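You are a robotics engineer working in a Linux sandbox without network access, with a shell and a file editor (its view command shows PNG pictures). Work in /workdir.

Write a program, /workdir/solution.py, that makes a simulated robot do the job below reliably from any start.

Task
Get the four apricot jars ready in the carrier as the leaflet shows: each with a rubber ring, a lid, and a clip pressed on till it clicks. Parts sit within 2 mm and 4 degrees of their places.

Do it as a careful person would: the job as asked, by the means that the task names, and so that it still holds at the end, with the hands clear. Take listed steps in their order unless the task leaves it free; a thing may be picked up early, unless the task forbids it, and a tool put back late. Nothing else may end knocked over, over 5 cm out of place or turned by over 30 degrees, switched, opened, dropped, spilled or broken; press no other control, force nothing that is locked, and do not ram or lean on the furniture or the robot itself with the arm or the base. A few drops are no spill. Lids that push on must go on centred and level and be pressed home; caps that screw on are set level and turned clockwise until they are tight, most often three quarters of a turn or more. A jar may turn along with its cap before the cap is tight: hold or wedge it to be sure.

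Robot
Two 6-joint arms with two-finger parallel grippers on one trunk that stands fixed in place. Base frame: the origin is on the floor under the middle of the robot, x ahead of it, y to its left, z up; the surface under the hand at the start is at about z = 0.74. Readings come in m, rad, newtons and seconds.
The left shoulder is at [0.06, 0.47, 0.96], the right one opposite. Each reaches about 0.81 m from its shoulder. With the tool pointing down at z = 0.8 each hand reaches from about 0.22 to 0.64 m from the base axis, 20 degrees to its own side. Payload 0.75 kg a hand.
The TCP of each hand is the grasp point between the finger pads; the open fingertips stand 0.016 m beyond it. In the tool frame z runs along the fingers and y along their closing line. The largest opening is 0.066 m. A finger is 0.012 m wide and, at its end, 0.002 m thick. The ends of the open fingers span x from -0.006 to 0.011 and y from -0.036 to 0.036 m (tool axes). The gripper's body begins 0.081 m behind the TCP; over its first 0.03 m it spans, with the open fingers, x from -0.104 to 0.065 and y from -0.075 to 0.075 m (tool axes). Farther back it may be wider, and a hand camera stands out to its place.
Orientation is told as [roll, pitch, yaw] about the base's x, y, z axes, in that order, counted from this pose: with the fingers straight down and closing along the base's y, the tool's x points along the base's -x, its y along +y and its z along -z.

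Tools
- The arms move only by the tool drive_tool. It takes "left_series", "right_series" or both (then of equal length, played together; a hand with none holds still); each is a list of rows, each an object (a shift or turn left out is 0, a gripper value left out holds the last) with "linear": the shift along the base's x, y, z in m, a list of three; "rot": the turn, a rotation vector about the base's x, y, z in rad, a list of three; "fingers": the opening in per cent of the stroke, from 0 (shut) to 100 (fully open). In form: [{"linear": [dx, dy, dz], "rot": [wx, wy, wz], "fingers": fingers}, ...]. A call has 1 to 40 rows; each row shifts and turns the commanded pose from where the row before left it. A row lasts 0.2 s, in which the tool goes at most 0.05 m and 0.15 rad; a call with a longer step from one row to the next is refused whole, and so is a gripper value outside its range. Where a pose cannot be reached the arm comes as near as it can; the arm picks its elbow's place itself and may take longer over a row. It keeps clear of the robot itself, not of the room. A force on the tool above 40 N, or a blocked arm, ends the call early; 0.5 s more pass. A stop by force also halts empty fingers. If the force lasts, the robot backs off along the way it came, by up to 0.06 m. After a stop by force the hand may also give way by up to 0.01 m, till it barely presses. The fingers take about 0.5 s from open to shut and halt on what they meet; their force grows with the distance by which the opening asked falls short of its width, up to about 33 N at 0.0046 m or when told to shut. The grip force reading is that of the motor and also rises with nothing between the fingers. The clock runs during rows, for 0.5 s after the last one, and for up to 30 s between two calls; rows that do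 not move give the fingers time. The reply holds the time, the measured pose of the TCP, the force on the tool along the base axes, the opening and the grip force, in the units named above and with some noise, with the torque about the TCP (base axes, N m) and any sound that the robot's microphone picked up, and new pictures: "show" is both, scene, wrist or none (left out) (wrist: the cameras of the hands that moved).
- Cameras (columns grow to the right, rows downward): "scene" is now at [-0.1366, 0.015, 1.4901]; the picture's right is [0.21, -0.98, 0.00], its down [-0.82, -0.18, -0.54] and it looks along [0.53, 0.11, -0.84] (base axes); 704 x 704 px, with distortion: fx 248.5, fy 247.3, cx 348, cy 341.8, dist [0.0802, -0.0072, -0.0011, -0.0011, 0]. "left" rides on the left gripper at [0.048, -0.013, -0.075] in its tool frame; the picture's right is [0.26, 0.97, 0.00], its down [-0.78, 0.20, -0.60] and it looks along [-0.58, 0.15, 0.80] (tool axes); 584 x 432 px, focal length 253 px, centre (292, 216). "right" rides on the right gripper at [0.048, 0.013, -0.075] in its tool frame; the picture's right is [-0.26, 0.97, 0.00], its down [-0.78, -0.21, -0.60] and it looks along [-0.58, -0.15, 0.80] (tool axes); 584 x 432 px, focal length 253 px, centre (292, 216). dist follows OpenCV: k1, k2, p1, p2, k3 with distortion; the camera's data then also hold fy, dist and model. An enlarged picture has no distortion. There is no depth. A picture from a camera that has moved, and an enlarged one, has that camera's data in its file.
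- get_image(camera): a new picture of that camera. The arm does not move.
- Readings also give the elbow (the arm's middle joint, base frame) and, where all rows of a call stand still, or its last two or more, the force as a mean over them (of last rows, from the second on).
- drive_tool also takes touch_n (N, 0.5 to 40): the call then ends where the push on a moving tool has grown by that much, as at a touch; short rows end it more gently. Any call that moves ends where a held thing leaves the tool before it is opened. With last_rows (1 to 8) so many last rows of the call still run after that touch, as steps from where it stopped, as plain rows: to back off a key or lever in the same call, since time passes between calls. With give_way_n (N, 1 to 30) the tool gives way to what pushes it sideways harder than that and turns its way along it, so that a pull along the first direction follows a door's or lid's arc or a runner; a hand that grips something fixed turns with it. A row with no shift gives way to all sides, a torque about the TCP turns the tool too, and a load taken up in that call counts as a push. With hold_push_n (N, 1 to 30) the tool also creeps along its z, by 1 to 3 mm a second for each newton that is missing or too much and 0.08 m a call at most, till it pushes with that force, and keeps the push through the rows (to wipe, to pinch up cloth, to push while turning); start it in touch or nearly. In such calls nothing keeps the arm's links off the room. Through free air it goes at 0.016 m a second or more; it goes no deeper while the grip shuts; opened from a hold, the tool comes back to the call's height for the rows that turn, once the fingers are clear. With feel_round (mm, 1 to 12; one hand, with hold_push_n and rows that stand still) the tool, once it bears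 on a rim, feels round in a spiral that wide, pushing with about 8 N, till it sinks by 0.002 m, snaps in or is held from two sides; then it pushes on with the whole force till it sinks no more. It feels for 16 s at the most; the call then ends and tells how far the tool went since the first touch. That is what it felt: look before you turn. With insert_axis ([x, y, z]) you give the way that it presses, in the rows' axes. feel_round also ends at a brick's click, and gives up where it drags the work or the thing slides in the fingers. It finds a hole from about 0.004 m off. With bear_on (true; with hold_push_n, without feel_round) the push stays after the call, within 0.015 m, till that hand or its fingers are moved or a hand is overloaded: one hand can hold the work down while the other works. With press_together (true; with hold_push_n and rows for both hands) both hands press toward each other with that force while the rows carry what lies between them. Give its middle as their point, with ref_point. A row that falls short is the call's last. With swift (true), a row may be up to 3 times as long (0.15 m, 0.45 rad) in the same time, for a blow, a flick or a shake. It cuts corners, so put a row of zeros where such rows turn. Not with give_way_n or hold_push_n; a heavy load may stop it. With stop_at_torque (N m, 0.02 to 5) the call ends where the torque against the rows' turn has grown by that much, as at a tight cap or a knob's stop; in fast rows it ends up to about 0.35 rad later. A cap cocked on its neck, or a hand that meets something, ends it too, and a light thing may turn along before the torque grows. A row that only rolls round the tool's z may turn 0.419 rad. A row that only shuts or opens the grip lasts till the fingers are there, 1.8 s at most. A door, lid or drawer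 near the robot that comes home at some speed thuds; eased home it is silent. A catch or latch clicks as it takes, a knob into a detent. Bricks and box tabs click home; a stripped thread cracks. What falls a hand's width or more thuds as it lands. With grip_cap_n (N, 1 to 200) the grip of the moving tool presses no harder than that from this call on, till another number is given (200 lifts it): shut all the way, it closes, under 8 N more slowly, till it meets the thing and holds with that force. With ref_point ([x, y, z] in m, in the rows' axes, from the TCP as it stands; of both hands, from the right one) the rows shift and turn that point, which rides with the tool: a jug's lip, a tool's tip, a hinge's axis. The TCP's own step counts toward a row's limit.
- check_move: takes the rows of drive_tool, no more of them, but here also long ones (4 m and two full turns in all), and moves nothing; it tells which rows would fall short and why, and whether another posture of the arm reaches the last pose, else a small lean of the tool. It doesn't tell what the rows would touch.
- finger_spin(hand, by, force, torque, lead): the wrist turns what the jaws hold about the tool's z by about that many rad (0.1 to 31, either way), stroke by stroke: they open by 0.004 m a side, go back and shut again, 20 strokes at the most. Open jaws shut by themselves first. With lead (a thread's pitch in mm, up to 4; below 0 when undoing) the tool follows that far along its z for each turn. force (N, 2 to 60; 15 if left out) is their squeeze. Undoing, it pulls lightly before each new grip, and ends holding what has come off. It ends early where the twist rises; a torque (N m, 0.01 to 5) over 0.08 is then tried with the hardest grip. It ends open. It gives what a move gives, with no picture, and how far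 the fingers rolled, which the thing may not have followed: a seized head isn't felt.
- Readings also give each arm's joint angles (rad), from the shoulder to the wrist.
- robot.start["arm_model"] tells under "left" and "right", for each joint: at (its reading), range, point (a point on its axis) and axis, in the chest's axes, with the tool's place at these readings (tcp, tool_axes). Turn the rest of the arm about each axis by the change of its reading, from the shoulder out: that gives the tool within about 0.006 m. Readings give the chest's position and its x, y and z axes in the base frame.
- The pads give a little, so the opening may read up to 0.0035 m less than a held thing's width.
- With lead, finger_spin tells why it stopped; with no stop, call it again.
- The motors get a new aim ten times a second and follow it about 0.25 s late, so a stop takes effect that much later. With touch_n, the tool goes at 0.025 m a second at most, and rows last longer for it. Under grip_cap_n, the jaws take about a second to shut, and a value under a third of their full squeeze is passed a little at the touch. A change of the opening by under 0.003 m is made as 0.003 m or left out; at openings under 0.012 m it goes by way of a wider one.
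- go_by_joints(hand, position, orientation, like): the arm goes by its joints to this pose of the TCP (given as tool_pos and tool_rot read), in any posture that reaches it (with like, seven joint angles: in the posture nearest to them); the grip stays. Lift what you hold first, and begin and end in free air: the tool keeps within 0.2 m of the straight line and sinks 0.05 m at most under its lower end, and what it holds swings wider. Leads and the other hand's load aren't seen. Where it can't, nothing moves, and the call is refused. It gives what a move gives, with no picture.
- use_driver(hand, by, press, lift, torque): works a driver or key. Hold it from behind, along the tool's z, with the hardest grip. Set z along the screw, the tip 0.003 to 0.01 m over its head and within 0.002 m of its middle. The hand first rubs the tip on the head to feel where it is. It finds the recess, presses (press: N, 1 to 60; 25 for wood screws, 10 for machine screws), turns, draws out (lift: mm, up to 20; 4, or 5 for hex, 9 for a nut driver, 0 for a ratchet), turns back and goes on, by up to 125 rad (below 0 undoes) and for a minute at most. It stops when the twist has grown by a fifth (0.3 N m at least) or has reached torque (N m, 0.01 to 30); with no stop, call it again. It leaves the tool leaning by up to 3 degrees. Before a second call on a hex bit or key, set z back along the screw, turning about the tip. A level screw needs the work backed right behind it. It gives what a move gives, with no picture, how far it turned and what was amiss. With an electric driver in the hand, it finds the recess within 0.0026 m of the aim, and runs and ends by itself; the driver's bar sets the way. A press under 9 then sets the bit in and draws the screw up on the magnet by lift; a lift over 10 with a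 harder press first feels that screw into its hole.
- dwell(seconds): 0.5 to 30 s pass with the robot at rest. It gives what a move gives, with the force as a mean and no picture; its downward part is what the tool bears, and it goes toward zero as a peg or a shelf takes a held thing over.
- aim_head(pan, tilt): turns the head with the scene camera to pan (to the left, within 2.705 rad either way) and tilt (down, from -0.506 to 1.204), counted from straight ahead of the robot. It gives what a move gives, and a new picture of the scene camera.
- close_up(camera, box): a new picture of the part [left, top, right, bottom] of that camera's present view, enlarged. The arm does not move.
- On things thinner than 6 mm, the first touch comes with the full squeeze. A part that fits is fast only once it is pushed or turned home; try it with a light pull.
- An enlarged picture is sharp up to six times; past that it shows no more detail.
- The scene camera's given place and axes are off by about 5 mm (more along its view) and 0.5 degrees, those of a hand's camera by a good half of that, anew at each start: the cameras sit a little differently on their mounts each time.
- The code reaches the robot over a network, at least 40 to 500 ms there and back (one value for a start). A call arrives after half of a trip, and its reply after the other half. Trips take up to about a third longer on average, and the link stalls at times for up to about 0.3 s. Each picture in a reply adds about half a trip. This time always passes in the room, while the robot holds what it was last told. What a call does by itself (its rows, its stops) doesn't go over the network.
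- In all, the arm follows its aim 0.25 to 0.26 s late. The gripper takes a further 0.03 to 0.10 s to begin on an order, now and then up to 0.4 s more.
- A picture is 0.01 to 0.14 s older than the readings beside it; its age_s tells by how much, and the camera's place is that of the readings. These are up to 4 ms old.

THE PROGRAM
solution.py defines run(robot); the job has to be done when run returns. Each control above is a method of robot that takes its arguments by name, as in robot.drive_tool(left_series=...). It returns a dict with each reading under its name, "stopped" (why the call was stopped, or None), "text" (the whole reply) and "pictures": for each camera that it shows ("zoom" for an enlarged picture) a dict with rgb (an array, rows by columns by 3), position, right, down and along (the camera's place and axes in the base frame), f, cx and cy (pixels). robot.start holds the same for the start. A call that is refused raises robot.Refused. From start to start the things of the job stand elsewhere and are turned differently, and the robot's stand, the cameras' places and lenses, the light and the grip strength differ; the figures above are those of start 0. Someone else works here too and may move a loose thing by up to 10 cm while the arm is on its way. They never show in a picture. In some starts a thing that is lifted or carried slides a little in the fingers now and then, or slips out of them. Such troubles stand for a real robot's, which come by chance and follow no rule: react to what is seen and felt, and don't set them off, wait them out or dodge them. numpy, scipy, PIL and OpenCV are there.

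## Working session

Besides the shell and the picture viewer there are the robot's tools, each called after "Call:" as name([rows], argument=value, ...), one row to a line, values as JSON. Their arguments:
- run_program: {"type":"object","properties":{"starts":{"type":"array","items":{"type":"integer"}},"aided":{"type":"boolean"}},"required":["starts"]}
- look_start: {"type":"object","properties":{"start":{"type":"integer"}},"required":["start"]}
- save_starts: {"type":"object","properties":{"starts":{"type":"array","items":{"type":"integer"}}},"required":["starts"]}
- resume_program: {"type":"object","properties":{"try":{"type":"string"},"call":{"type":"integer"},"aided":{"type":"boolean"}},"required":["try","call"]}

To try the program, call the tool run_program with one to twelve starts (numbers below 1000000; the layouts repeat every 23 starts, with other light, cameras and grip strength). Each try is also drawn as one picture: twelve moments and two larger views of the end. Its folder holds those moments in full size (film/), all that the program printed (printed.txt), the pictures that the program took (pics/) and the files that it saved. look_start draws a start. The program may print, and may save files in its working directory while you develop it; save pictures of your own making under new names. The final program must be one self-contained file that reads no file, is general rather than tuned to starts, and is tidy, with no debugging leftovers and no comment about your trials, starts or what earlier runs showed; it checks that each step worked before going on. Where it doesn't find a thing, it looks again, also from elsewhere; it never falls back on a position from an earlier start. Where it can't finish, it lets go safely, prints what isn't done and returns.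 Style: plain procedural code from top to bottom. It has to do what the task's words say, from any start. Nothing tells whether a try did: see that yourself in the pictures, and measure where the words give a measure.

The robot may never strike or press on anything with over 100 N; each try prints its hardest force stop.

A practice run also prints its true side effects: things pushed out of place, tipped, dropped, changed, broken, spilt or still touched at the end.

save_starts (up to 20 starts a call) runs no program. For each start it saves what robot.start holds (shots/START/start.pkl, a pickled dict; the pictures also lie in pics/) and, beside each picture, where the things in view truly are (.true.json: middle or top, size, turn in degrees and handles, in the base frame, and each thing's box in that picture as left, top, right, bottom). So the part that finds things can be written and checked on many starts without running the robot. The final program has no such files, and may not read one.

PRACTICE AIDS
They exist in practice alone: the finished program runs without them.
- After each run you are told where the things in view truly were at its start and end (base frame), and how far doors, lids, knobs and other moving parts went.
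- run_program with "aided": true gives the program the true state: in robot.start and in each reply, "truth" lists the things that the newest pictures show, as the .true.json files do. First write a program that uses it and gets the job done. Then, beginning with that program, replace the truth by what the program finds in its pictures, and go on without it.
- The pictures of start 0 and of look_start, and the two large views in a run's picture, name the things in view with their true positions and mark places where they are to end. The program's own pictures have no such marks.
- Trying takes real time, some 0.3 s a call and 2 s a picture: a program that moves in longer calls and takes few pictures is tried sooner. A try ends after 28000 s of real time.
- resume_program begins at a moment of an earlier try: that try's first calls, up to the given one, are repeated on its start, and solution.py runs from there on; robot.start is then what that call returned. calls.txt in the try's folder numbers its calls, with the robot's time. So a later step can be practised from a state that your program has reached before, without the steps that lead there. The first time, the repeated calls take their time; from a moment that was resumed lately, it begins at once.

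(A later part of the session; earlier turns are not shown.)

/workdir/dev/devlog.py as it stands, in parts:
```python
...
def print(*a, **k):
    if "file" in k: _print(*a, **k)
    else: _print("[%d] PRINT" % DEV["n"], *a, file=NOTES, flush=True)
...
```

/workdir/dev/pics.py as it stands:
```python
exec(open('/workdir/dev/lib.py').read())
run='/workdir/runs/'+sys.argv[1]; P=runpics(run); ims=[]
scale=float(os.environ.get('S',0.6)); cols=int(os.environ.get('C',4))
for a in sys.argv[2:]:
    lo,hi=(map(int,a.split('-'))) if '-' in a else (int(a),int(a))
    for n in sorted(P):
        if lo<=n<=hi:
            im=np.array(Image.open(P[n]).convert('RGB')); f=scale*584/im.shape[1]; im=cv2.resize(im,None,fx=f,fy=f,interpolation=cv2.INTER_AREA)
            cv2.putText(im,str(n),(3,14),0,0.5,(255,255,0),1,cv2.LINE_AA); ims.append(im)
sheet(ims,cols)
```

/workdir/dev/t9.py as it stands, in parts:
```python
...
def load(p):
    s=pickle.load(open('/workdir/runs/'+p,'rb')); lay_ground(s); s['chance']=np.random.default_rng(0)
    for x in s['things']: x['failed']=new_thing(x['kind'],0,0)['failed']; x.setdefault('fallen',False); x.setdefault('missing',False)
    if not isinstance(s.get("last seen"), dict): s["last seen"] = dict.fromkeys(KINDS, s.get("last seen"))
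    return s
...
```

```bash
cd /workdir && for r in 116 117; do echo $r; awk '{printf "%s", ($4=="drive_tool"?"d":($4=="close_up"?"c":($4=="go_by_joints"?"\n"$1":G":"x")))}' runs/048_start$r/calls.txt | tr '\n' ' ' | fold -w 220; echo; done
```

```text
116
 1:Gd 3:Gdxccccccc 13:Gdxdxdxdxdxddxdxdxdxddxdxdxdxdxdccc 48:Gdxdxdxdxdxddxdxdxdxdxdxdxdxdxdccc 82:Gdcddcddddddddcddddddddddccc 110:Gdcddcddddddddddcdddddddddddddcdccc 145:Gdcddcddddddddcdddddddddddddddcdccc 180:Gdcdddcd
ddddddddcddddddddddddddcdccc 216:Gdcddcdddddddddddddcddddddddddccc 249:Gdcddcdddddddcddddddddddddddcdccc 282:Gdcddcddddddddcdddddddddddcdccc 313:Gdcddcdddddddddddcddcdddddddddddddcdccc 352:Gdcddcddddddddddcdddddddddddddc
dccc 387:Gdcddcddddddddddcddddddddddddcdccc 421:Gdcddcddddddddcdddddddddddcdccc 452:Gdcddcddddddddddddcddddddddddddcddccc 489:Gdcddcdddddddcdddddddddcdccc 517:Gdcddcdddddddddcdddddddddcdccc 547:Gdcddcdddddddddddcdddddddd
ddccc 578:Gdcddcddddddddddcddddddddddddddddddcdccc 618:Gdddddddddddddddddcdccc 641:Gdddddddddddddddddcdccc 664:Gdddddddddddddddddcdccc 687:Gddddddddddddddddddddcdccc 713:Gddddddddddddddddcdccc 735:Gddddddddddddddddddddcd
ccc 761:Gdcddcddddddddddcddddddddddddddddddddcdccc 803:Gdddddddddddddddddddcdccc 828:Gdddddddddddddddcdccc 849:Gdcddcddddddddddd 866:Gddccc 872:Gdcddcddddddddddcddddddddccc 900:Gdcddcddddddddcdddddddddddddddddcdccc 937:G
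ddddddddddddddddddddcdccc 963:Gdddddddddddddcdccc 982:Gdcddcdddddddddcdddddddddccc 1010:Gdcddcdddddddddcdddddddddddddddddcdccc 1048:Gddddddddddddddddcdccc 1070:Gdddddddddddddddddcdccc 1093:Gddddddddddddddddddddddcdccc
117
 1:Gd 3:Gdxccccccc 13:Gdxdxdxdxddxdxdxdxdxddxdxdxdxdxdccc 48:Gdxdxdxdxdxdxdxdxdxdxdxdxdxdxdccc 81:Gdcddcdddddddcdddddddddcdccc 109:Gdcdddcdddddddddddcdddddddddcdccc 142:Gdcddcdddddddcdddddddddddcdccc 172:Gdcddcdddddddddd
cddddddddccc 200:Gdcddcddddddcddddddddcdccc 226:Gdcddcddddddcdddddddddddddddcdccc 259:Gdddddddddddccc 274:Gdcddcdddddddcdddddddccc 298:Gdcddcdddddddddddcdddddddddcdccc 330:Gdcddcdddddddddcddddddddddddddcdccc 365:Gdcddcdd
ddddddddddcddcdddddddddcdccc 401:Gddddddddddddddddddddddddddddccc 433:Gdcddcddddddcdddddddddddcdccc 462:Gdcddcddddddddcdddddddddddccc 491:Gdcddcddddddddddddcdddddddddddcdccc 526:Gdcddcddddddcdddddddddddcdccc 555:Gdcddcdd
ddddddcdddddddcdccc 582:Gdcddcdddddddddcdddddddddddddcdccc 616:Gddddddddddddddddddcdccc 640:Gddddddddddddddddcdccc 662:Gdddddddddddddddcdccc 683:Gddddddddddddddddcdccc 705:Gdcddcddddddddcdddddddddddddddcdccc 740:Gddddddd
dddddddcdccc 760:Gdddddddddddddcdccc 779:Gdcddcdddddddcdddddddccc 803:Gdddddddddddddddcdccc 824:Gdddddddddddddcdccc 843:Gdcddcddddddddcdddddddddddddddcdccc 878:Gddddddddddddddcdccc 898:Gdcddcddddddcdddddddccc 921:Gdcddcd
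ddddddddcdddddddddddddddcdccc 957:Gdddddddddddddcdccc
```

```bash
cd /workdir && sed -n '849,868p' runs/048_start116/calls.txt | tr '\n' ';'; S=0.6 C=4 python3 dev/pics.py 048_start116 846-848 851 854 869-871 874 877; cp /tmp/a.png /tmp/b.png; S=0.6 C=4 python3 dev/pics.py 048_start117 397-400 430-432 435 438
```

```text
849 1994.9 s go_by_joints;850 2000.4 s drive_tool;851 2000.7 s close_up;852 2011.4 s drive_tool;853 2013.5 s drive_tool;854 2013.8 s close_up;855 2015.7 s drive_tool;856 2018.0 s drive_tool;857 2019.8 s drive_tool;858 2022.1 s drive_tool;859 2024.4 s drive_tool;860 2026.7 s drive_tool;861 2028.9 s drive_tool;862 2031.2 s drive_tool;863 2033.4 s drive_tool;864 2035.6 s drive_tool;865 2037.9 s drive_tool;866 2039.0 s go_by_joints;867 2041.5 s drive_tool;868 2047.2 s drive_tool;
```

View /tmp/b.png

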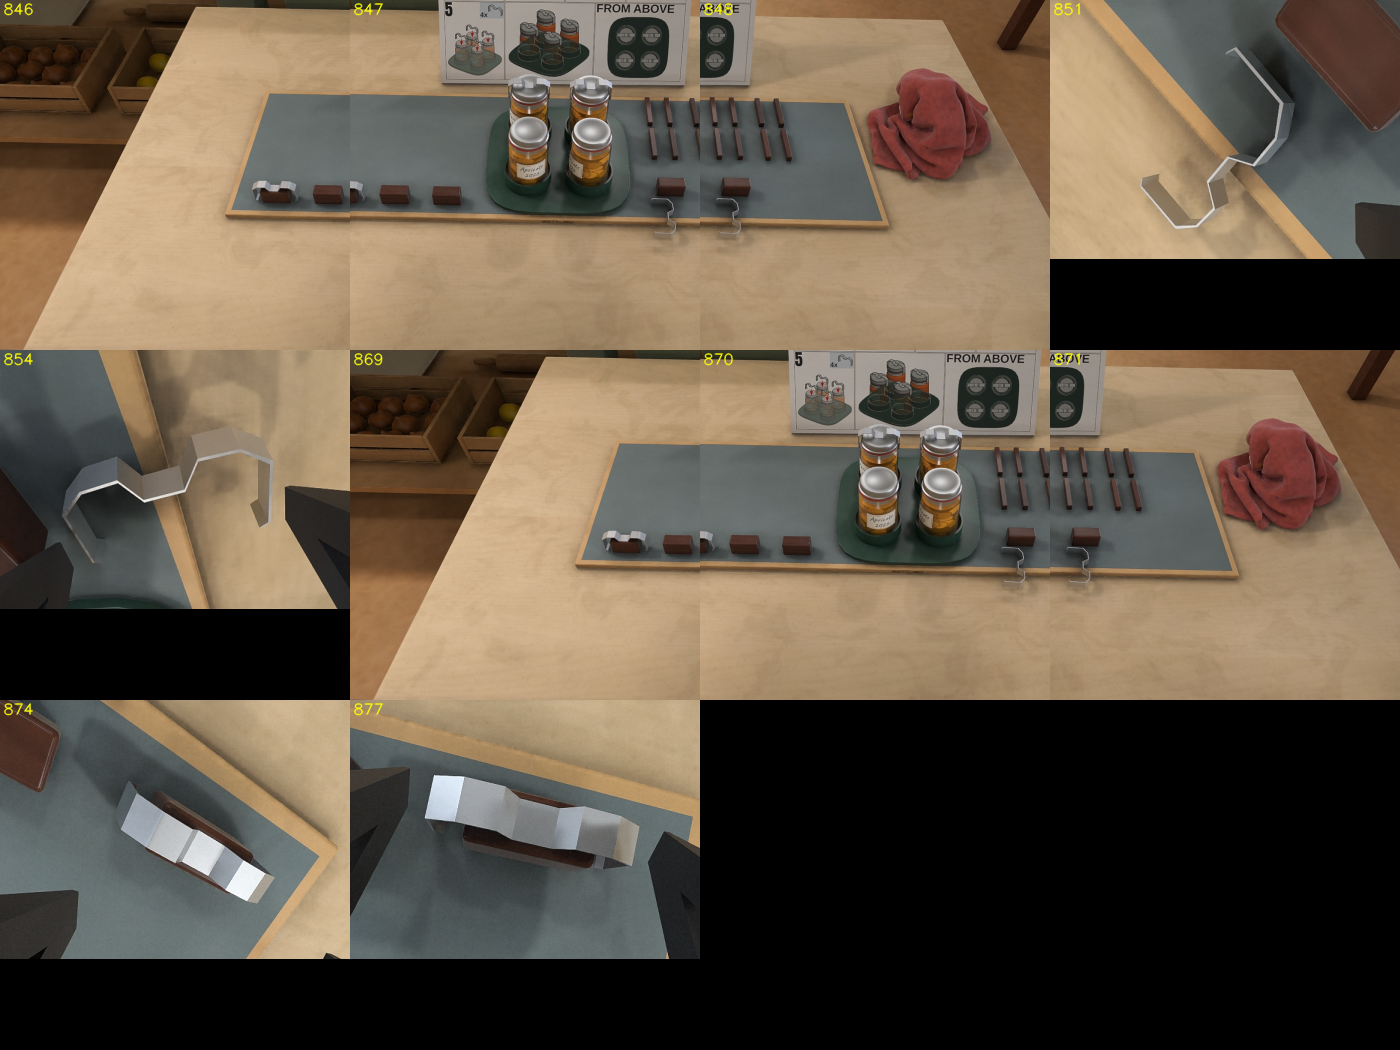

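```bash
cd /workdir && cat > dev/t126.py <<'E'
import pickle,glob,numpy as np
F=[];big=[]
for run in sorted(glob.glob('/workdir/runs/04[027]_start*/log.pkl')):
    L=pickle.load(open(run,'rb'))
    if not F: print([ (k,type(v).__name__) for k,v in L[100].items()])
    for d in L:
        if d.get('name')=='drive_tool':
            a=d.get('args') or d.get('kw')
            hand='left' if 'left_series' in a else 'right'
            rows=a[hand+'_series']; f=np.array(d[hand+'_wrist_force'])
            # a hop goes up first
            hop=len(rows)>3 and 0.002<np.cumsum([r.get('linear',[0,0,0])[2] for r in rows]).max()<0.012 and abs(sum(r.get('linear',[0,0,0])[2] for r in rows))<0.004
            if hop:
                F.append(f)
                if np.linalg.norm(f)>11: big.append((run.split('/')[-2],d['n'],f.round().tolist()))
F=np.array(F); print(len(F)); print(np.percentile(np.linalg.norm(F,axis=1),[50,90,99,99.9,100])); print(np.percentile(F[:,2],[0,0.1,1,50,99,99.9,100])); print(len(big),big[:70])
E
python3 dev/t126.py
```

```text
[('stopped', 'NoneType'), ('time_s', 'float'), ('left_tool_pos', 'list'), ('left_tool_rot', 'list'), ('left_wrist_force', 'list'), ('left_ft_torque', 'list'), ('left_opening', 'float'), ('left_finger_force', 'float'), ('left_joint angles', 'list'), ('left_elbow', 'list'), ('right_tool_pos', 'list'), ('right_tool_rot', 'list'), ('right_wrist_force', 'list'), ('right_ft_torque', 'list'), ('right_opening', 'float'), ('right_finger_force', 'float'), ('right_joint angles', 'list'), ('right_elbow', 'list'), ("left joints allow a turn about the tool's z of", 'list'), ('chest position', 'list'), ('chest axes', 'list'), ('head pan, tilt', 'list'), ('call', 'str'), ('kw', 'dict'), ('n', 'int'), ('aim', 'dict'), ('q', 'dict'), ('load', 'dict'), ('npics',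 'int'), ('lost', 'dict')]
[('stopped', 'NoneType'), ('time_s', 'float'), ('left_tool_pos', 'list'), ('left_tool_rot', 'list'), ('left_wrist_force', 'list'), ('left_ft_torque', 'list'), ('left_opening', 'float'), ('left_finger_force', 'float'), ('left_joint angles', 'list'), ('left_elbow', 'list'), ('right_tool_pos', 'list'), ('right_tool_rot', 'list'), ('right_wrist_force', 'list'), ('right_ft_torque', 'list'), ('right_opening', 'float'), ('right_finger_force', 'float'), ('right_joint angles', 'list'), ('right_elbow', 'list'), ("left joints allow a turn about the tool's z of", 'list'), ('chest position', 'list'), ('chest axes', 'list'), ('head pan, tilt', 'list'), ('call', 'str'), ('kw', 'dict'), ('n', 'int'), ('aim', 'dict'), ('q', 'dict'), ('load', 'dict'), ('npics', 'int'), ('lost', 'dict')]
[('stopped', 'NoneType'), ('time_s', 'float'), ('left_tool_pos', 'list'), ('left_tool_rot', 'list'), ('left_wrist_force', 'list'), ('left_ft_torque', 'list'), ('left_opening', 'float'), ('left_finger_force', 'float'), ('left_joint angles', 'list'), ('left_elbow', 'list'), ('right_tool_pos', 'list'), ('right_tool_rot', 'list'), ('right_wrist_force', 'list'), ('right_ft_torque', 'list'), ('right_opening', 'float'), ('right_finger_force', 'float'), ('right_joint angles', 'list'), ('right_elbow', 'list'), ("left joints allow a turn about the tool's z of", 'list'), ('chest position', 'list'), ('chest axes', 'list'), ('head pan, tilt', 'list'), ('call', 'str'), ('kw', 'dict'), ('n', 'int'), ('aim', 'dict'), ('q', 'dict'), ('load', 'dict'), ('npics', 'int'), ('lost', 'dict')]
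[('stopped', 'NoneType'), ('time_s', 'float'), ('left_tool_pos', 'list'), ('left_tool_rot', 'list'), ('left_wrist_force', 'list'), ('left_ft_torque', 'list'), ('left_opening', 'float'), ('left_finger_force', 'float'), ('left_joint angles', 'list'), ('left_elbow', 'list'), ('right_tool_pos', 'list'), ('right_tool_rot', 'list'), ('right_wrist_force', 'list'), ('right_ft_torque', 'list'), ('right_opening', 'float'), ('right_finger_force', 'float'), ('right_joint angles', 'list'), ('right_elbow', 'list'), ("left joints allow a turn about the tool's z of", 'list'), ('chest position', 'list'), ('chest axes', 'list'), ('head pan, tilt', 'list'), ('call', 'str'), ('kw', 'dict'), ('n', 'int'), ('aim', 'dict'), ('q', 'dict'), ('load', 'dict'), ('npics', 'int'), ('lost', 'dict')]
[('stopped', 'NoneType'), ('time_s', 'float'), ('left_tool_pos', 'list'), ('left_tool_rot', 'list'), ('left_wrist_force', 'list'), ('left_ft_torque', 'list'), ('left_opening', 'float'), ('left_finger_force', 'float'), ('left_joint angles', 'list'), ('left_elbow', 'list'), ('right_tool_pos', 'list'), ('right_tool_rot', 'list'), ('right_wrist_force', 'list'), ('right_ft_torque', 'list'), ('right_opening', 'float'), ('right_finger_force', 'float'), ('right_joint angles', 'list'), ('right_elbow', 'list'), ("left joints allow a turn about the tool's z of", 'list'), ('chest position', 'list'), ('chest axes', 'list'), ('head pan, tilt', 'list'), ('call', 'str'), ('kw', 'dict'), ('n', 'int'), ('aim', 'dict'), ('q', 'dict'), ('load', 'dict'), ('npics', 'int'), ('lost', 'dict')]
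[('stopped', 'NoneType'), ('4.99 times; it has an f, cx and cy of its own', 'str'), ('call', 'str'), ('kw', 'dict'), ('n', 'int'), ('aim', 'dict'), ('q', 'dict'), ('load', 'dict'), ('npics', 'int'), ('lost', 'dict')]
[('stopped', 'NoneType'), ('time_s', 'float'), ('left_tool_pos', 'list'), ('left_tool_rot', 'list'), ('left_wrist_force', 'list'), ('left_ft_torque', 'list'), ('left_opening', 'float'), ('left_finger_force', 'float'), ('left_joint angles', 'list'), ('left_elbow', 'list'), ('right_tool_pos', 'list'), ('right_tool_rot', 'list'), ('right_wrist_force', 'list'), ('right_ft_torque', 'list'), ('right_opening', 'float'), ('right_finger_force', 'float'), ('right_joint angles', 'list'), ('right_elbow', 'list'), ("left joints allow a turn about the tool's z of", 'list'), ('chest position', 'list'), ('chest axes', 'list'), ('head pan, tilt', 'list'), ('call', 'str'), ('kw', 'dict'), ('n', 'int'), ('aim', 'dict'), ('q', 'dict'), ('load', 'dict'), ('npics', 'int'), ('lost', 'dict')]
[('stopped', 'NoneType'), ('time_s', 'float'), ('left_tool_pos', 'list'), ('left_tool_rot', 'list'), ('left_wrist_force', 'list'), ('left_ft_torque', 'list'), ('left_opening', 'float'), ('left_finger_force', 'float'), ('left_joint angles', 'list'), ('left_elbow', 'list'), ('right_tool_pos', 'list'), ('right_tool_rot', 'list'), ('right_wrist_force', 'list'), ('right_ft_torque', 'list'), ('right_opening', 'float'), ('right_finger_force', 'float'), ('right_joint angles', 'list'), ('right_elbow', 'list'), ("left joints allow a turn about the tool's z of", 'list'), ('chest position', 'list'), ('chest axes', 'list'), ('head pan, tilt', 'list'), ('call', 'str'), ('kw', 'dict'), ('n', 'int'), ('aim', 'dict'), ('q', 'dict'), ('load', 'dict'), ('npics', 'int'), ('lost', 'dict')]
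[('stopped', 'NoneType'), ('time_s', 'float'), ('left_tool_pos', 'list'), ('left_tool_rot', 'list'), ('left_wrist_force', 'list'), ('left_ft_torque', 'list'), ('left_opening', 'float'), ('left_finger_force', 'float'), ('left_joint angles', 'list'), ('left_elbow', 'list'), ('right_tool_pos', 'list'), ('right_tool_rot', 'list'), ('right_wrist_force', 'list'), ('right_ft_torque', 'list'), ('right_opening', 'float'), ('right_finger_force', 'float'), ('right_joint angles', 'list'), ('right_elbow', 'list'), ("left joints allow a turn about the tool's z of", 'list'), ('chest position', 'list'), ('chest axes', 'list'), ('head pan, tilt', 'list'), ('call', 'str'), ('kw', 'dict'), ('n', 'int'), ('aim', 'dict'), ('q', 'dict'), ('load', 'dict'), ('npics', 'int'), ('lost', 'dict')]
[('stopped', 'NoneType'), ('time_s', 'float'), ('left_tool_pos', 'list'), ('left_tool_rot', 'list'), ('left_wrist_force', 'list'), ('left_ft_torque', 'list'), ('left_opening', 'float'), ('left_finger_force', 'float'), ('left_joint angles', 'list'), ('left_elbow', 'list'), ('right_tool_pos', 'list'), ('right_tool_rot', 'list'), ('right_wrist_force', 'list'), ('right_ft_torque', 'list'), ('right_opening', 'float'), ('right_finger_force', 'float'), ('right_joint angles', 'list'), ('right_elbow', 'list'), ("left joints allow a turn about the tool's z of", 'list'), ('chest position', 'list'), ('chest axes', 'list'), ('head pan, tilt', 'list'), ('call', 'str'), ('kw', 'dict'), ('n', 'int'), ('aim', 'dict'), ('q', 'dict'), ('load', 'dict'), ('npics', 'int'), ('lost', 'dict')]
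[('stopped', 'NoneType'), ('time_s', 'float'), ('left_tool_pos', 'list'), ('left_tool_rot', 'list'), ('left_wrist_force', 'list'), ('left_ft_torque', 'list'), ('left_opening', 'float'), ('left_finger_force', 'float'), ('left_joint angles', 'list'), ('left_elbow', 'list'), ('right_tool_pos', 'list'), ('right_tool_rot', 'list'), ('right_wrist_force', 'list'), ('right_ft_torque', 'list'), ('right_opening', 'float'), ('right_finger_force', 'float'), ('right_joint angles', 'list'), ('right_elbow', 'list'), ("left joints allow a turn about the tool's z of", 'list'), ('chest position', 'list'), ('chest axes', 'list'), ('head pan, tilt', 'list'), ('call', 'str'), ('kw', 'dict'), ('n', 'int'), ('aim', 'dict'), ('q', 'dict'), ('load', 'dict'), ('npics', 'int'), ('lost', 'dict')]
[('stopped', 'NoneType'), ('time_s', 'float'), ('left_tool_pos', 'list'), ('left_tool_rot', 'list'), ('left_wrist_force', 'list'), ('left_ft_torque', 'list'), ('left_opening', 'float'), ('left_finger_force', 'float'), ('left_joint angles', 'list'), ('left_elbow', 'list'), ('right_tool_pos', 'list'), ('right_tool_rot', 'list'), ('right_wrist_force', 'list'), ('right_ft_torque', 'list'), ('right_opening', 'float'), ('right_finger_force', 'float'), ('right_joint angles', 'list'), ('right_elbow', 'list'), ("left joints allow a turn about the tool's z of", 'list'), ('chest position', 'list'), ('chest axes', 'list'), ('head pan, tilt', 'list'), ('call', 'str'), ('kw', 'dict'), ('n', 'int'), ('aim', 'dict'), ('q', 'dict'), ('load', 'dict'), ('npics', 'int'), ('lost', 'dict')]
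[('stopped', 'NoneType'), ('time_s', 'float'), ('left_tool_pos', 'list'), ('left_tool_rot', 'list'), ('left_wrist_force', 'list'), ('left_ft_torque', 'list'), ('left_opening', 'float'), ('left_finger_force', 'float'), ('left_joint angles', 'list'), ('left_elbow', 'list'), ('right_tool_pos', 'list'), ('right_tool_rot', 'list'), ('right_wrist_force', 'list'), ('right_ft_torque', 'list'), ('right_opening', 'float'), ('right_finger_force', 'float'), ('right_joint angles', 'list'), ('right_elbow', 'list'), ("left joints allow a turn about the tool's z of", 'list'), ('chest position', 'list'), ('chest axes', 'list'), ('head pan, tilt', 'list'), ('call', 'str'), ('kw', 'dict'), ('n', 'int'), ('aim', 'dict'), ('q', 'dict'), ('load', 'dict'), ('npics', 'int'), ('lost', 'dict')]
[('stopped', 'NoneType'), ('time_s', 'float'), ('left_tool_pos', 'list'), ('left_tool_rot', 'list'), ('left_wrist_force', 'list'), ('left_ft_torque', 'list'), ('left_opening', 'float'), ('left_finger_force', 'float'), ('left_joint angles', 'list'), ('left_elbow', 'list'), ('right_tool_pos', 'list'), ('right_tool_rot', 'list'), ('right_wrist_force', 'list'), ('right_ft_torque', 'list'), ('right_opening', 'float'), ('right_finger_force', 'float'), ('right_joint angles', 'list'), ('right_elbow', 'list'), ("left joints allow a turn about the tool's z of", 'list'), ('chest position', 'list'), ('chest axes', 'list'), ('head pan, tilt', 'list'), ('call', 'str'), ('kw', 'dict'), ('n', 'int'), ('aim', 'dict'), ('q', 'dict'), ('load', 'dict'), ('npics', 'int'), ('lost', 'dict')]
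[('stopped', 'NoneType'), ('time_s', 'float'), ('left_tool_pos', 'list'), ('left_tool_rot', 'list'), ('left_wrist_force', 'list'), ('left_ft_torque', 'list'), ('left_opening', 'float'), ('left_finger_force', 'float'), ('left_joint angles', 'list'), ('left_elbow', 'list'), ('right_tool_pos', 'list'), ('right_tool_rot', 'list'), ('right_wrist_force', 'list'), ('right_ft_torque', 'list'), ('right_opening', 'float'), ('right_finger_force', 'float'), ('right_joint angles', 'list'), ('right_elbow', 'list'), ("left joints allow a turn about the tool's z of", 'list'), ('chest position', 'list'), ('chest axes', 'list'), ('head pan, tilt', 'list'), ('call', 'str'), ('kw', 'dict'), ('n', 'int'), ('aim', 'dict'), ('q', 'dict'), ('load', 'dict'), ('npics', 'int'), ('lost', 'dict')]
[('stopped', 'NoneType'), ('time_s', 'float'), ('left_tool_pos', 'list'), ('left_tool_rot', 'list'), ('left_wrist_force', 'list'), ('left_mean force', 'list'), ('left_ft_torque', 'list'), ('left_opening', 'float'), ('left_finger_force', 'float'), ('left_joint angles', 'list'), ('left_elbow', 'list'), ('right_tool_pos', 'list'), ('right_tool_rot', 'list'), ('right_wrist_force', 'list'), ('right_mean force', 'list'), ('right_ft_torque', 'list'), ('right_opening', 'float'), ('right_finger_force', 'float'), ('right_joint angles', 'list'), ('right_elbow', 'list'), ("left joints allow a turn about the tool's z of", 'list'), ('chest position', 'list'), ('chest axes', 'list'), ('head pan, tilt', 'list'), ('call', 'str'), ('kw', 'dict'), ('n', 'int'), ('aim', 'dict'), ('q', 'dict'), ('load', 'dict'), ('npics', 'int'), ('lost', 'dict')]
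[('stopped', 'NoneType'), ('time_s', 'float'), ('left_tool_pos', 'list'), ('left_tool_rot', 'list'), ('left_wrist_force', 'list'), ('left_ft_torque', 'list'), ('left_opening', 'float'), ('left_finger_force', 'float'), ('left_joint angles', 'list'), ('left_elbow', 'list'), ('right_tool_pos', 'list'), ('right_tool_rot', 'list'), ('right_wrist_force', 'list'), ('right_ft_torque', 'list'), ('right_opening', 'float'), ('right_finger_force', 'float'), ('right_joint angles', 'list'), ('right_elbow', 'list'), ("left joints allow a turn about the tool's z of", 'list'), ('chest position', 'list'), ('chest axes', 'list'), ('head pan, tilt', 'list'), ('call', 'str'), ('kw', 'dict'), ('n', 'int'), ('aim', 'dict'), ('q', 'dict'), ('load', 'dict'), ('npics', 'int'), ('lost', 'dict')]
[('stopped', 'NoneType'), ('time_s', 'float'), ('left_tool_pos', 'list'), ('left_tool_rot', 'list'), ('left_wrist_force', 'list'), ('left_ft_torque', 'list'), ('left_opening', 'float'), ('left_finger_force', 'float'), ('left_joint angles', 'list'), ('left_elbow', 'list'), ('right_tool_pos', 'list'), ('right_tool_rot', 'list'), ('right_wrist_force', 'list'), ('right_ft_torque', 'list'), ('right_opening', 'float'), ('right_finger_force', 'float'), ('right_joint angles', 'list'), ('right_elbow', 'list'), ("left joints allow a turn about the tool's z of", 'list'), ('chest position', 'list'), ('chest axes', 'list'), ('head pan, tilt', 'list'), ('call', 'str'), ('kw', 'dict'), ('n', 'int'), ('aim', 'dict'), ('q', 'dict'), ('load', 'dict'), ('npics', 'int'), ('lost', 'dict')]
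[('stopped', 'NoneType'), ('time_s', 'float'), ('left_tool_pos', 'list'), ('left_tool_rot', 'list'), ('left_wrist_force', 'list'), ('left_ft_torque', 'list'), ('left_opening', 'float'), ('left_finger_force', 'float'), ('left_joint angles', 'list'), ('left_elbow', 'list'), ('right_tool_pos', 'list'), ('right_tool_rot', 'list'), ('right_wrist_force', 'list'), ('right_ft_torque', 'list'), ('right_opening', 'float'), ('right_finger_force', 'float'), ('right_joint angles', 'list'), ('right_elbow', 'list'), ("left joints allow a turn about the tool's z of", 'list'), ('chest position', 'list'), ('chest axes', 'list'), ('head pan, tilt', 'list'), ('call', 'str'), ('kw', 'dict'), ('n', 'int'), ('aim', 'dict'), ('q', 'dict'), ('load', 'dict'), ('npics', 'int'), ('lost', 'dict')]
[('stopped', 'NoneType'), ('time_s', 'float'), ('left_tool_pos', 'list'), ('left_tool_rot', 'list'), ('left_wrist_force', 'list'), ('left_ft_torque', 'list'), ('left_opening', 'float'), ('left_finger_force', 'float'), ('left_joint angles', 'list'), ('left_elbow', 'list'), ('right_tool_pos', 'list'), ('right_tool_rot', 'list'), ('right_wrist_force', 'list'), ('right_ft_torque', 'list'), ('right_opening', 'float'), ('right_finger_force', 'float'), ('right_joint angles', 'list'), ('right_elbow', 'list'), ("left joints allow a turn about the tool's z of", 'list'), ('chest position', 'list'), ('chest axes', 'list'), ('head pan, tilt', 'list'), ('call', 'str'), ('kw', 'dict'), ('n', 'int'), ('aim', 'dict'), ('q', 'dict'), ('load', 'dict'), ('npics', 'int'), ('lost', 'dict')]
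[('stopped', 'NoneType'), ('time_s', 'float'), ('left_tool_pos', 'list'), ('left_tool_rot', 'list'), ('left_wrist_force', 'list'), ('left_ft_torque', 'list'), ('left_opening', 'float'), ('left_finger_force', 'float'), ('left_joint angles', 'list'), ('left_elbow', 'list'), ('right_tool_pos', 'list'), ('right_tool_rot', 'list'), ('right_wrist_force', 'list'), ('right_ft_torque', 'list'), ('right_opening', 'float'), ('right_finger_force', 'float'), ('right_joint angles', 'list'), ('right_elbow', 'list'), ("left joints allow a turn about the tool's z of", 'list'), ('chest position', 'list'), ('chest axes', 'list'), ('head pan, tilt', 'list'), ('call', 'str'), ('kw', 'dict'), ('n', 'int'), ('aim', 'dict'), ('q', 'dict'), ('load', 'dict'), ('npics', 'int'), ('lost', 'dict')]
[('stopped', 'NoneType'), ('time_s', 'float'), ('left_tool_pos', 'list'), ('left_tool_rot', 'list'), ('left_wrist_force', 'list'), ('left_mean force', 'list'), ('left_ft_torque', 'list'), ('left_opening', 'float'), ('left_finger_force', 'float'), ('left_joint angles', 'list'), ('left_elbow', 'list'), ('right_tool_pos', 'list'), ('right_tool_rot', 'list'), ('right_wrist_force', 'list'), ('right_mean force', 'list'), ('right_ft_torque', 'list'), ('right_opening', 'float'), ('right_finger_force', 'float'), ('right_joint angles', 'list'), ('right_elbow', 'list'), ("left joints allow a turn about the tool's z of", 'list'), ('chest position', 'list'), ('chest axes', 'list'), ('head pan, tilt', 'list'), ('call', 'str'), ('kw', 'dict'), ('n', 'int'), ('aim', 'dict'), ('q', 'dict'), ('load', 'dict'), ('npics', 'int'), ('lost', 'dict')]
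[('stopped', 'NoneType'), ('time_s', 'float'), ('left_tool_pos', 'list'), ('left_tool_rot', 'list'), ('left_wrist_force', 'list'), ('left_ft_torque', 'list'), ('left_opening', 'float'), ('left_finger_force', 'float'), ('left_joint angles', 'list'), ('left_elbow', 'list'), ('right_tool_pos', 'list'), ('right_tool_rot', 'list'), ('right_wrist_force', 'list'), ('right_ft_torque', 'list'), ('right_opening', 'float'), ('right_finger_force', 'float'), ('right_joint angles', 'list'), ('right_elbow', 'list'), ("left joints allow a turn about the tool's z of", 'list'), ('chest position', 'list'), ('chest axes', 'list'), ('head pan, tilt', 'list'), ('call', 'str'), ('kw', 'dict'), ('n', 'int'), ('aim', 'dict'), ('q', 'dict'), ('load', 'dict'), ('npics', 'int'), ('lost', 'dict')]
[('stopped', 'NoneType'), ('time_s', 'float'), ('left_tool_pos', 'list'), ('left_tool_rot', 'list'), ('left_wrist_force', 'list'), ('left_ft_torque', 'list'), ('left_opening', 'float'), ('left_finger_force', 'float'), ('left_joint angles', 'list'), ('left_elbow', 'list'), ('right_tool_pos', 'list'), ('right_tool_rot', 'list'), ('right_wrist_force', 'list'), ('right_ft_torque', 'list'), ('right_opening', 'float'), ('right_finger_force', 'float'), ('right_joint angles', 'list'), ('right_elbow', 'list'), ("left joints allow a turn about the tool's z of", 'list'), ('chest position', 'list'), ('chest axes', 'list'), ('head pan, tilt', 'list'), ('call', 'str'), ('kw', 'dict'), ('n', 'int'), ('aim', 'dict'), ('q', 'dict'), ('load', 'dict'), ('npics', 'int'), ('lost', 'dict')]
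[('stopped', 'NoneType'), ('time_s', 'float'), ('left_tool_pos', 'list'), ('left_tool_rot', 'list'), ('left_wrist_force', 'list'), ('left_ft_torque', 'list'), ('left_opening', 'float'), ('left_finger_force', 'float'), ('left_joint angles', 'list'), ('left_elbow', 'list'), ('right_tool_pos', 'list'), ('right_tool_rot', 'list'), ('right_wrist_force', 'list'), ('right_ft_torque', 'list'), ('right_opening', 'float'), ('right_finger_force', 'float'), ('right_joint angles', 'list'), ('right_elbow', 'list'), ("left joints allow a turn about the tool's z of", 'list'), ('chest position', 'list'), ('chest axes', 'list'), ('head pan, tilt', 'list'), ('call', 'str'), ('kw', 'dict'), ('n', 'int'), ('aim', 'dict'), ('q', 'dict'), ('load', 'dict'), ('npics', 'int'), ('lost', 'dict')]
[('stopped', 'NoneType'), ('time_s', 'float'), ('left_tool_pos', 'list'), ('left_tool_rot', 'list'), ('left_wrist_force', 'list'), ('left_ft_torque', 'list'), ('left_opening', 'float'), ('left_finger_force', 'float'), ('left_joint angles', 'list'), ('left_elbow', 'list'), ('right_tool_pos', 'list'), ('right_tool_rot', 'list'), ('right_wrist_force', 'list'), ('right_ft_torque', 'list'), ('right_opening', 'float'), ('right_finger_force', 'float'), ('right_joint angles', 'list'), ('right_elbow', 'list'), ("left joints allow a turn about the tool's z of", 'list'), ('chest position', 'list'), ('chest axes', 'list'), ('head pan, tilt', 'list'), ('call', 'str'), ('kw', 'dict'), ('n', 'int'), ('aim', 'dict'), ('q', 'dict'), ('load', 'dict'), ('npics', 'int'), ('lost', 'dict')]
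[('stopped', 'NoneType'), ('time_s', 'float'), ('left_tool_pos', 'list'), ('left_tool_rot', 'list'), ('left_wrist_force', 'list'), ('left_ft_torque', 'list'), ('left_opening', 'float'), ('left_finger_force', 'float'), ('left_joint angles', 'list'), ('left_elbow', 'list'), ('right_tool_pos', 'list'), ('right_tool_rot', 'list'), ('right_wrist_force', 'list'), ('right_ft_torque', 'list'), ('right_opening', 'float'), ('right_finger_force', 'float'), ('right_joint angles', 'list'), ('right_elbow', 'list'), ("left joints allow a turn about the tool's z of", 'list'), ('chest position', 'list'), ('chest axes', 'list'), ('head pan, tilt', 'list'), ('call', 'str'), ('kw', 'dict'), ('n', 'int'), ('aim', 'dict'), ('q', 'dict'), ('load', 'dict'), ('npics', 'int'), ('lost', 'dict')]
[('stopped', 'NoneType'), ('time_s', 'float'), ('left_tool_pos', 'list'), ('left_tool_rot', 'list'), ('left_wrist_force', 'list'), ('left_ft_torque', 'list'), ('left_opening', 'float'), ('left_finger_force', 'float'), ('left_joint angles', 'list'), ('left_elbow', 'list'), ('right_tool_pos', 'list'), ('right_tool_rot', 'list'), ('right_wrist_force', 'list'), ('right_ft_torque', 'list'), ('right_opening', 'float'), ('right_finger_force', 'float'), ('right_joint angles', 'list'), ('right_elbow', 'list'), ("left joints allow a turn about the tool's z of", 'list'), ('chest position', 'list'), ('chest axes', 'list'), ('head pan, tilt', 'list'), ('call', 'str'), ('kw', 'dict'), ('n', 'int'), ('aim', 'dict'), ('q', 'dict'), ('load', 'dict'), ('npics', 'int'), ('lost', 'dict')]
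[('stopped', 'NoneType'), ('time_s', 'float'), ('left_tool_pos', 'list'), ('left_tool_rot', 'list'), ('left_wrist_force', 'list'), ('left_mean force', 'list'), ('left_ft_torque', 'list'), ('left_opening', 'float'), ('left_finger_force', 'float'), ('left_joint angles', 'list'), ('left_elbow', 'list'), ('right_tool_pos', 'list'), ('right_tool_rot', 'list'), ('right_wrist_force', 'list'), ('right_mean force', 'list'), ('right_ft_torque', 'list'), ('right_opening', 'float'), ('right_finger_force', 'float'), ('right_joint angles', 'list'), ('right_elbow', 'list'), ("left joints allow a turn about the tool's z of", 'list'), ('chest position', 'list'), ('chest axes', 'list'), ('head pan, tilt', 'list'), ('call', 'str'), ('kw', 'dict'), ('n', 'int'), ('aim', 'dict'), ('q', 'dict'), ('load', 'dict'), ('npics', 'int'), ('lost', 'dict')]
[('stopped', 'NoneType'), ('time_s', 'float'), ('left_tool_pos', 'list'), ('left_tool_rot', 'list'), ('left_wrist_force', 'list'), ('left_ft_torque', 'list'), ('left_opening', 'float'), ('left_finger_force', 'float'), ('left_joint angles', 'list'), ('left_elbow', 'list'), ('right_tool_pos', 'list'), ('right_tool_rot', 'list'), ('right_wrist_force', 'list'), ('right_ft_torque', 'list'), ('right_opening', 'float'), ('right_finger_force', 'float'), ('right_joint angles', 'list'), ('right_elbow', 'list'), ("left joints allow a turn about the tool's z of", 'list'), ('chest position', 'list'), ('chest axes', 'list'), ('head pan, tilt', 'list'), ('call', 'str'), ('kw', 'dict'), ('n', 'int'), ('aim', 'dict'), ('q', 'dict'), ('load', 'dict'), ('npics', 'int'), ('lost', 'dict')]
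[('stopped', 'NoneType'), ('time_s', 'float'), ('left_tool_pos', 'list'), ('left_tool_rot', 'list'), ('left_wrist_force', 'list'), ('left_ft_torque', 'list'), ('left_opening', 'float'), ('left_finger_force', 'float'), ('left_joint angles', 'list'), ('left_elbow', 'list'), ('right_tool_pos', 'list'), ('right_tool_rot', 'list'), ('right_wrist_force', 'list'), ('right_ft_torque', 'list'), ('right_opening', 'float'), ('right_finger_force', 'float'), ('right_joint angles', 'list'), ('right_elbow', 'list'), ("left joints allow a turn about the tool's z of", 'list'), ('chest position', 'list'), ('chest axes', 'list'), ('head pan, tilt', 'list'), ('call', 'str'), ('kw', 'dict'), ('n', 'int'), ('aim', 'dict'), ('q', 'dict'), ('load', 'dict'), ('npics', 'int'), ('lost', 'dict')]
[('stopped', 'NoneType'), ('time_s', 'float'), ('left_tool_pos', 'list'), ('left_tool_rot', 'list'), ('left_wrist_force', 'list'), ('left_ft_torque', 'list'), ('left_opening', 'float'), ('left_finger_force', 'float'), ('left_joint angles', 'list'), ('left_elbow', 'list'), ('right_tool_pos', 'list'), ('right_tool_rot', 'list'), ('right_wrist_force', 'list'), ('right_ft_torque', 'list'), ('right_opening', 'float'), ('right_finger_force', 'float'), ('right_joint angles', 'list'), ('right_elbow', 'list'), ("left joints allow a turn about the tool's z of", 'list'), ('chest position', 'list'), ('chest axes', 'list'), ('head pan, tilt', 'list'), ('call', 'str'), ('kw', 'dict'), ('n', 'int'), ('aim', 'dict'), ('q', 'dict'), ('load', 'dict'), ('npics', 'int'), ('lost', 'dict')]
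[('stopped', 'NoneType'), ('1.34 times; it has an f, cx and cy of its own', 'str'), ('call', 'str'), ('kw', 'dict'), ('n', 'int'), ('aim', 'dict'), ('q', 'dict'), ('load', 'dict'), ('npics', 'int'), ('lost', 'dict')]
[('stopped', 'NoneType'), ('time_s', 'float'), ('left_tool_pos', 'list'), ('left_tool_rot', 'list'), ('left_wrist_force', 'list'), ('left_ft_torque', 'list'), ('left_opening', 'float'), ('left_finger_force', 'float'), ('left_joint angles', 'list'), ('left_elbow', 'list'), ('right_tool_pos', 'list'), ('right_tool_rot', 'list'), ('right_wrist_force', 'list'), ('right_ft_torque', 'list'), ('right_opening', 'float'), ('right_finger_force', 'float'), ('right_joint angles', 'list'), ('right_elbow', 'list'), ("left joints allow a turn about the tool's z of", 'list'), ('chest position', 'list'), ('chest axes', 'list'), ('head pan, tilt', 'list'), ('call', 'str'), ('kw', 'dict'), ('n', 'int'), ('aim', 'dict'), ('q', 'dict'), ('load', 'dict'), ('npics', 'int'), ('lost', 'dict')]
[('stopped', 'NoneType'), ('time_s', 'float'), ('left_tool_pos', 'list'), ('left_tool_rot', 'list'), ('left_wrist_force', 'list'), ('left_ft_torque', 'list'), ('left_opening', 'float'), ('left_finger_force', 'float'), ('left_joint angles', 'list'), ('left_elbow', 'list'), ('right_tool_pos', 'list'), ('right_tool_rot', 'list'), ('right_wrist_force', 'list'), ('right_ft_torque', 'list'), ('right_opening', 'float'), ('right_finger_force', 'float'), ('right_joint angles', 'list'), ('right_elbow', 'list'), ("left joints allow a turn about the tool's z of", 'list'), ('chest position', 'list'), ('chest axes', 'list'), ('head pan, tilt', 'list'), ('call', 'str'), ('kw', 'dict'), ('n', 'int'), ('aim', 'dict'), ('q', 'dict'), ('load', 'dict'), ('npics', 'int'), ('lost', 'dict')]
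[('stopped', 'NoneType'), ('time_s', 'float'), ('left_tool_pos', 'list'), ('left_tool_rot', 'list'), ('left_wrist_force', 'list'), ('left_ft_torque', 'list'), ('left_opening', 'float'), ('left_finger_force', 'float'), ('left_joint angles', 'list'), ('left_elbow', 'list'), ('right_tool_pos', 'list'), ('right_tool_rot', 'list'), ('right_wrist_force', 'list'), ('right_ft_torque', 'list'), ('right_opening', 'float'), ('right_finger_force', 'float'), ('right_joint angles', 'list'), ('right_elbow', 'list'), ("left joints allow a turn about the tool's z of", 'list'), ('chest position', 'list'), ('chest axes', 'list'), ('head pan, tilt', 'list'), ('call', 'str'), ('kw', 'dict'), ('n', 'int'), ('aim', 'dict'), ('q', 'dict'), ('load', 'dict'), ('npics', 'int'), ('lost', 'dict')]
0Traceback (most recent call last):
  File "/workdir/dev/t126.py", line 16, in <module>
    F=np.array(F); print(len(F)); print(np.percentile(np.linalg.norm(F,axis=1),[50,90,99,99.9,100])); print(np.percentile(F[:,2],[0,0.1,1,50,99,99.9,100])); print(len(big),big[:70])
                                                      ~~~~~~~~~~~~~~^^^^^^^^^^
    return sqrt(add.reduce(s, axis=axis, keepdims=keepdims))
                ~~~~~~~~~~^^^^^^^^^^^^^^^^^^^^^^^^^^^^^^^^^
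numpy.exceptions.AxisError: axis 1 is out of bounds for array of dimension 1
```

View /tmp/a.png

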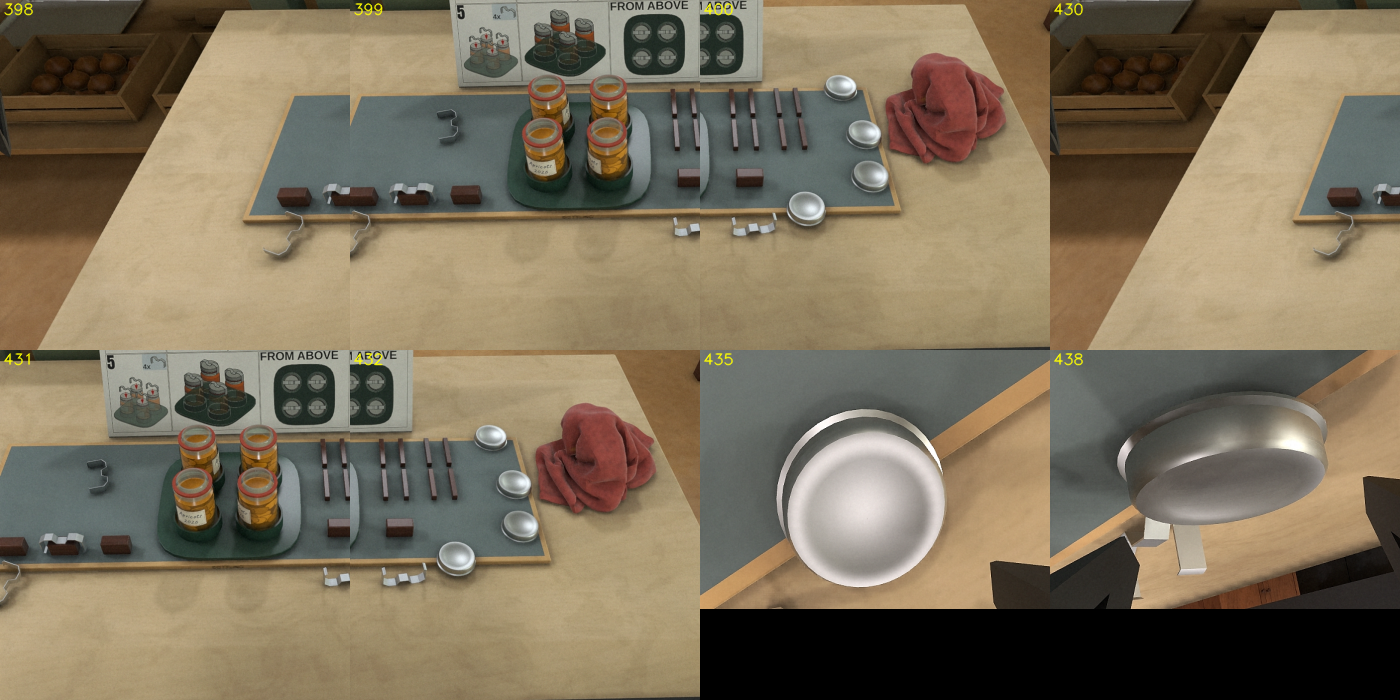

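```bash
cd /workdir && sed -i "/if not F: print/d; s/d.get('name')=='drive_tool'/d.get('call')=='drive_tool'/; s/big\[:70\]/big[:40]/" dev/t126.py && python3 dev/t126.py 2>&1 | cut -c1-2500
```

```text
2299
[ 3.39116499  7.36668167 10.54463799 13.3551453  15.44150252]
[-5.6    -5.4702 -4.9    -0.9     5.8     9.6702 11.    ]
15 [('040_start73', 317, [9.0, 7.0, -0.0]), ('040_start75', 614, [7.0, -10.0, -2.0]), ('040_start75', 1039, [2.0, -4.0, 11.0]), ('040_start75', 1041, [2.0, -4.0, 11.0]), ('040_start78', 816, [11.0, -11.0, -1.0]), ('040_start78', 818, [9.0, -8.0, 0.0]), ('040_start79', 73, [-6.0, -10.0, -1.0]), ('042_start80', 190, [-9.0, 10.0, 2.0]), ('042_start80', 397, [9.0, 9.0, -2.0]), ('042_start82', 573, [10.0, -6.0, 1.0]), ('042_start84', 557, [8.0, 8.0, -0.0]), ('042_start90', 311, [10.0, 5.0, -1.0]), ('047_start105', 923, [10.0, -9.0, -0.0]), ('047_start105', 926, [9.0, -8.0, -0.0]), ('047_start134', 374, [8.0, 8.0, -1.0])]
```

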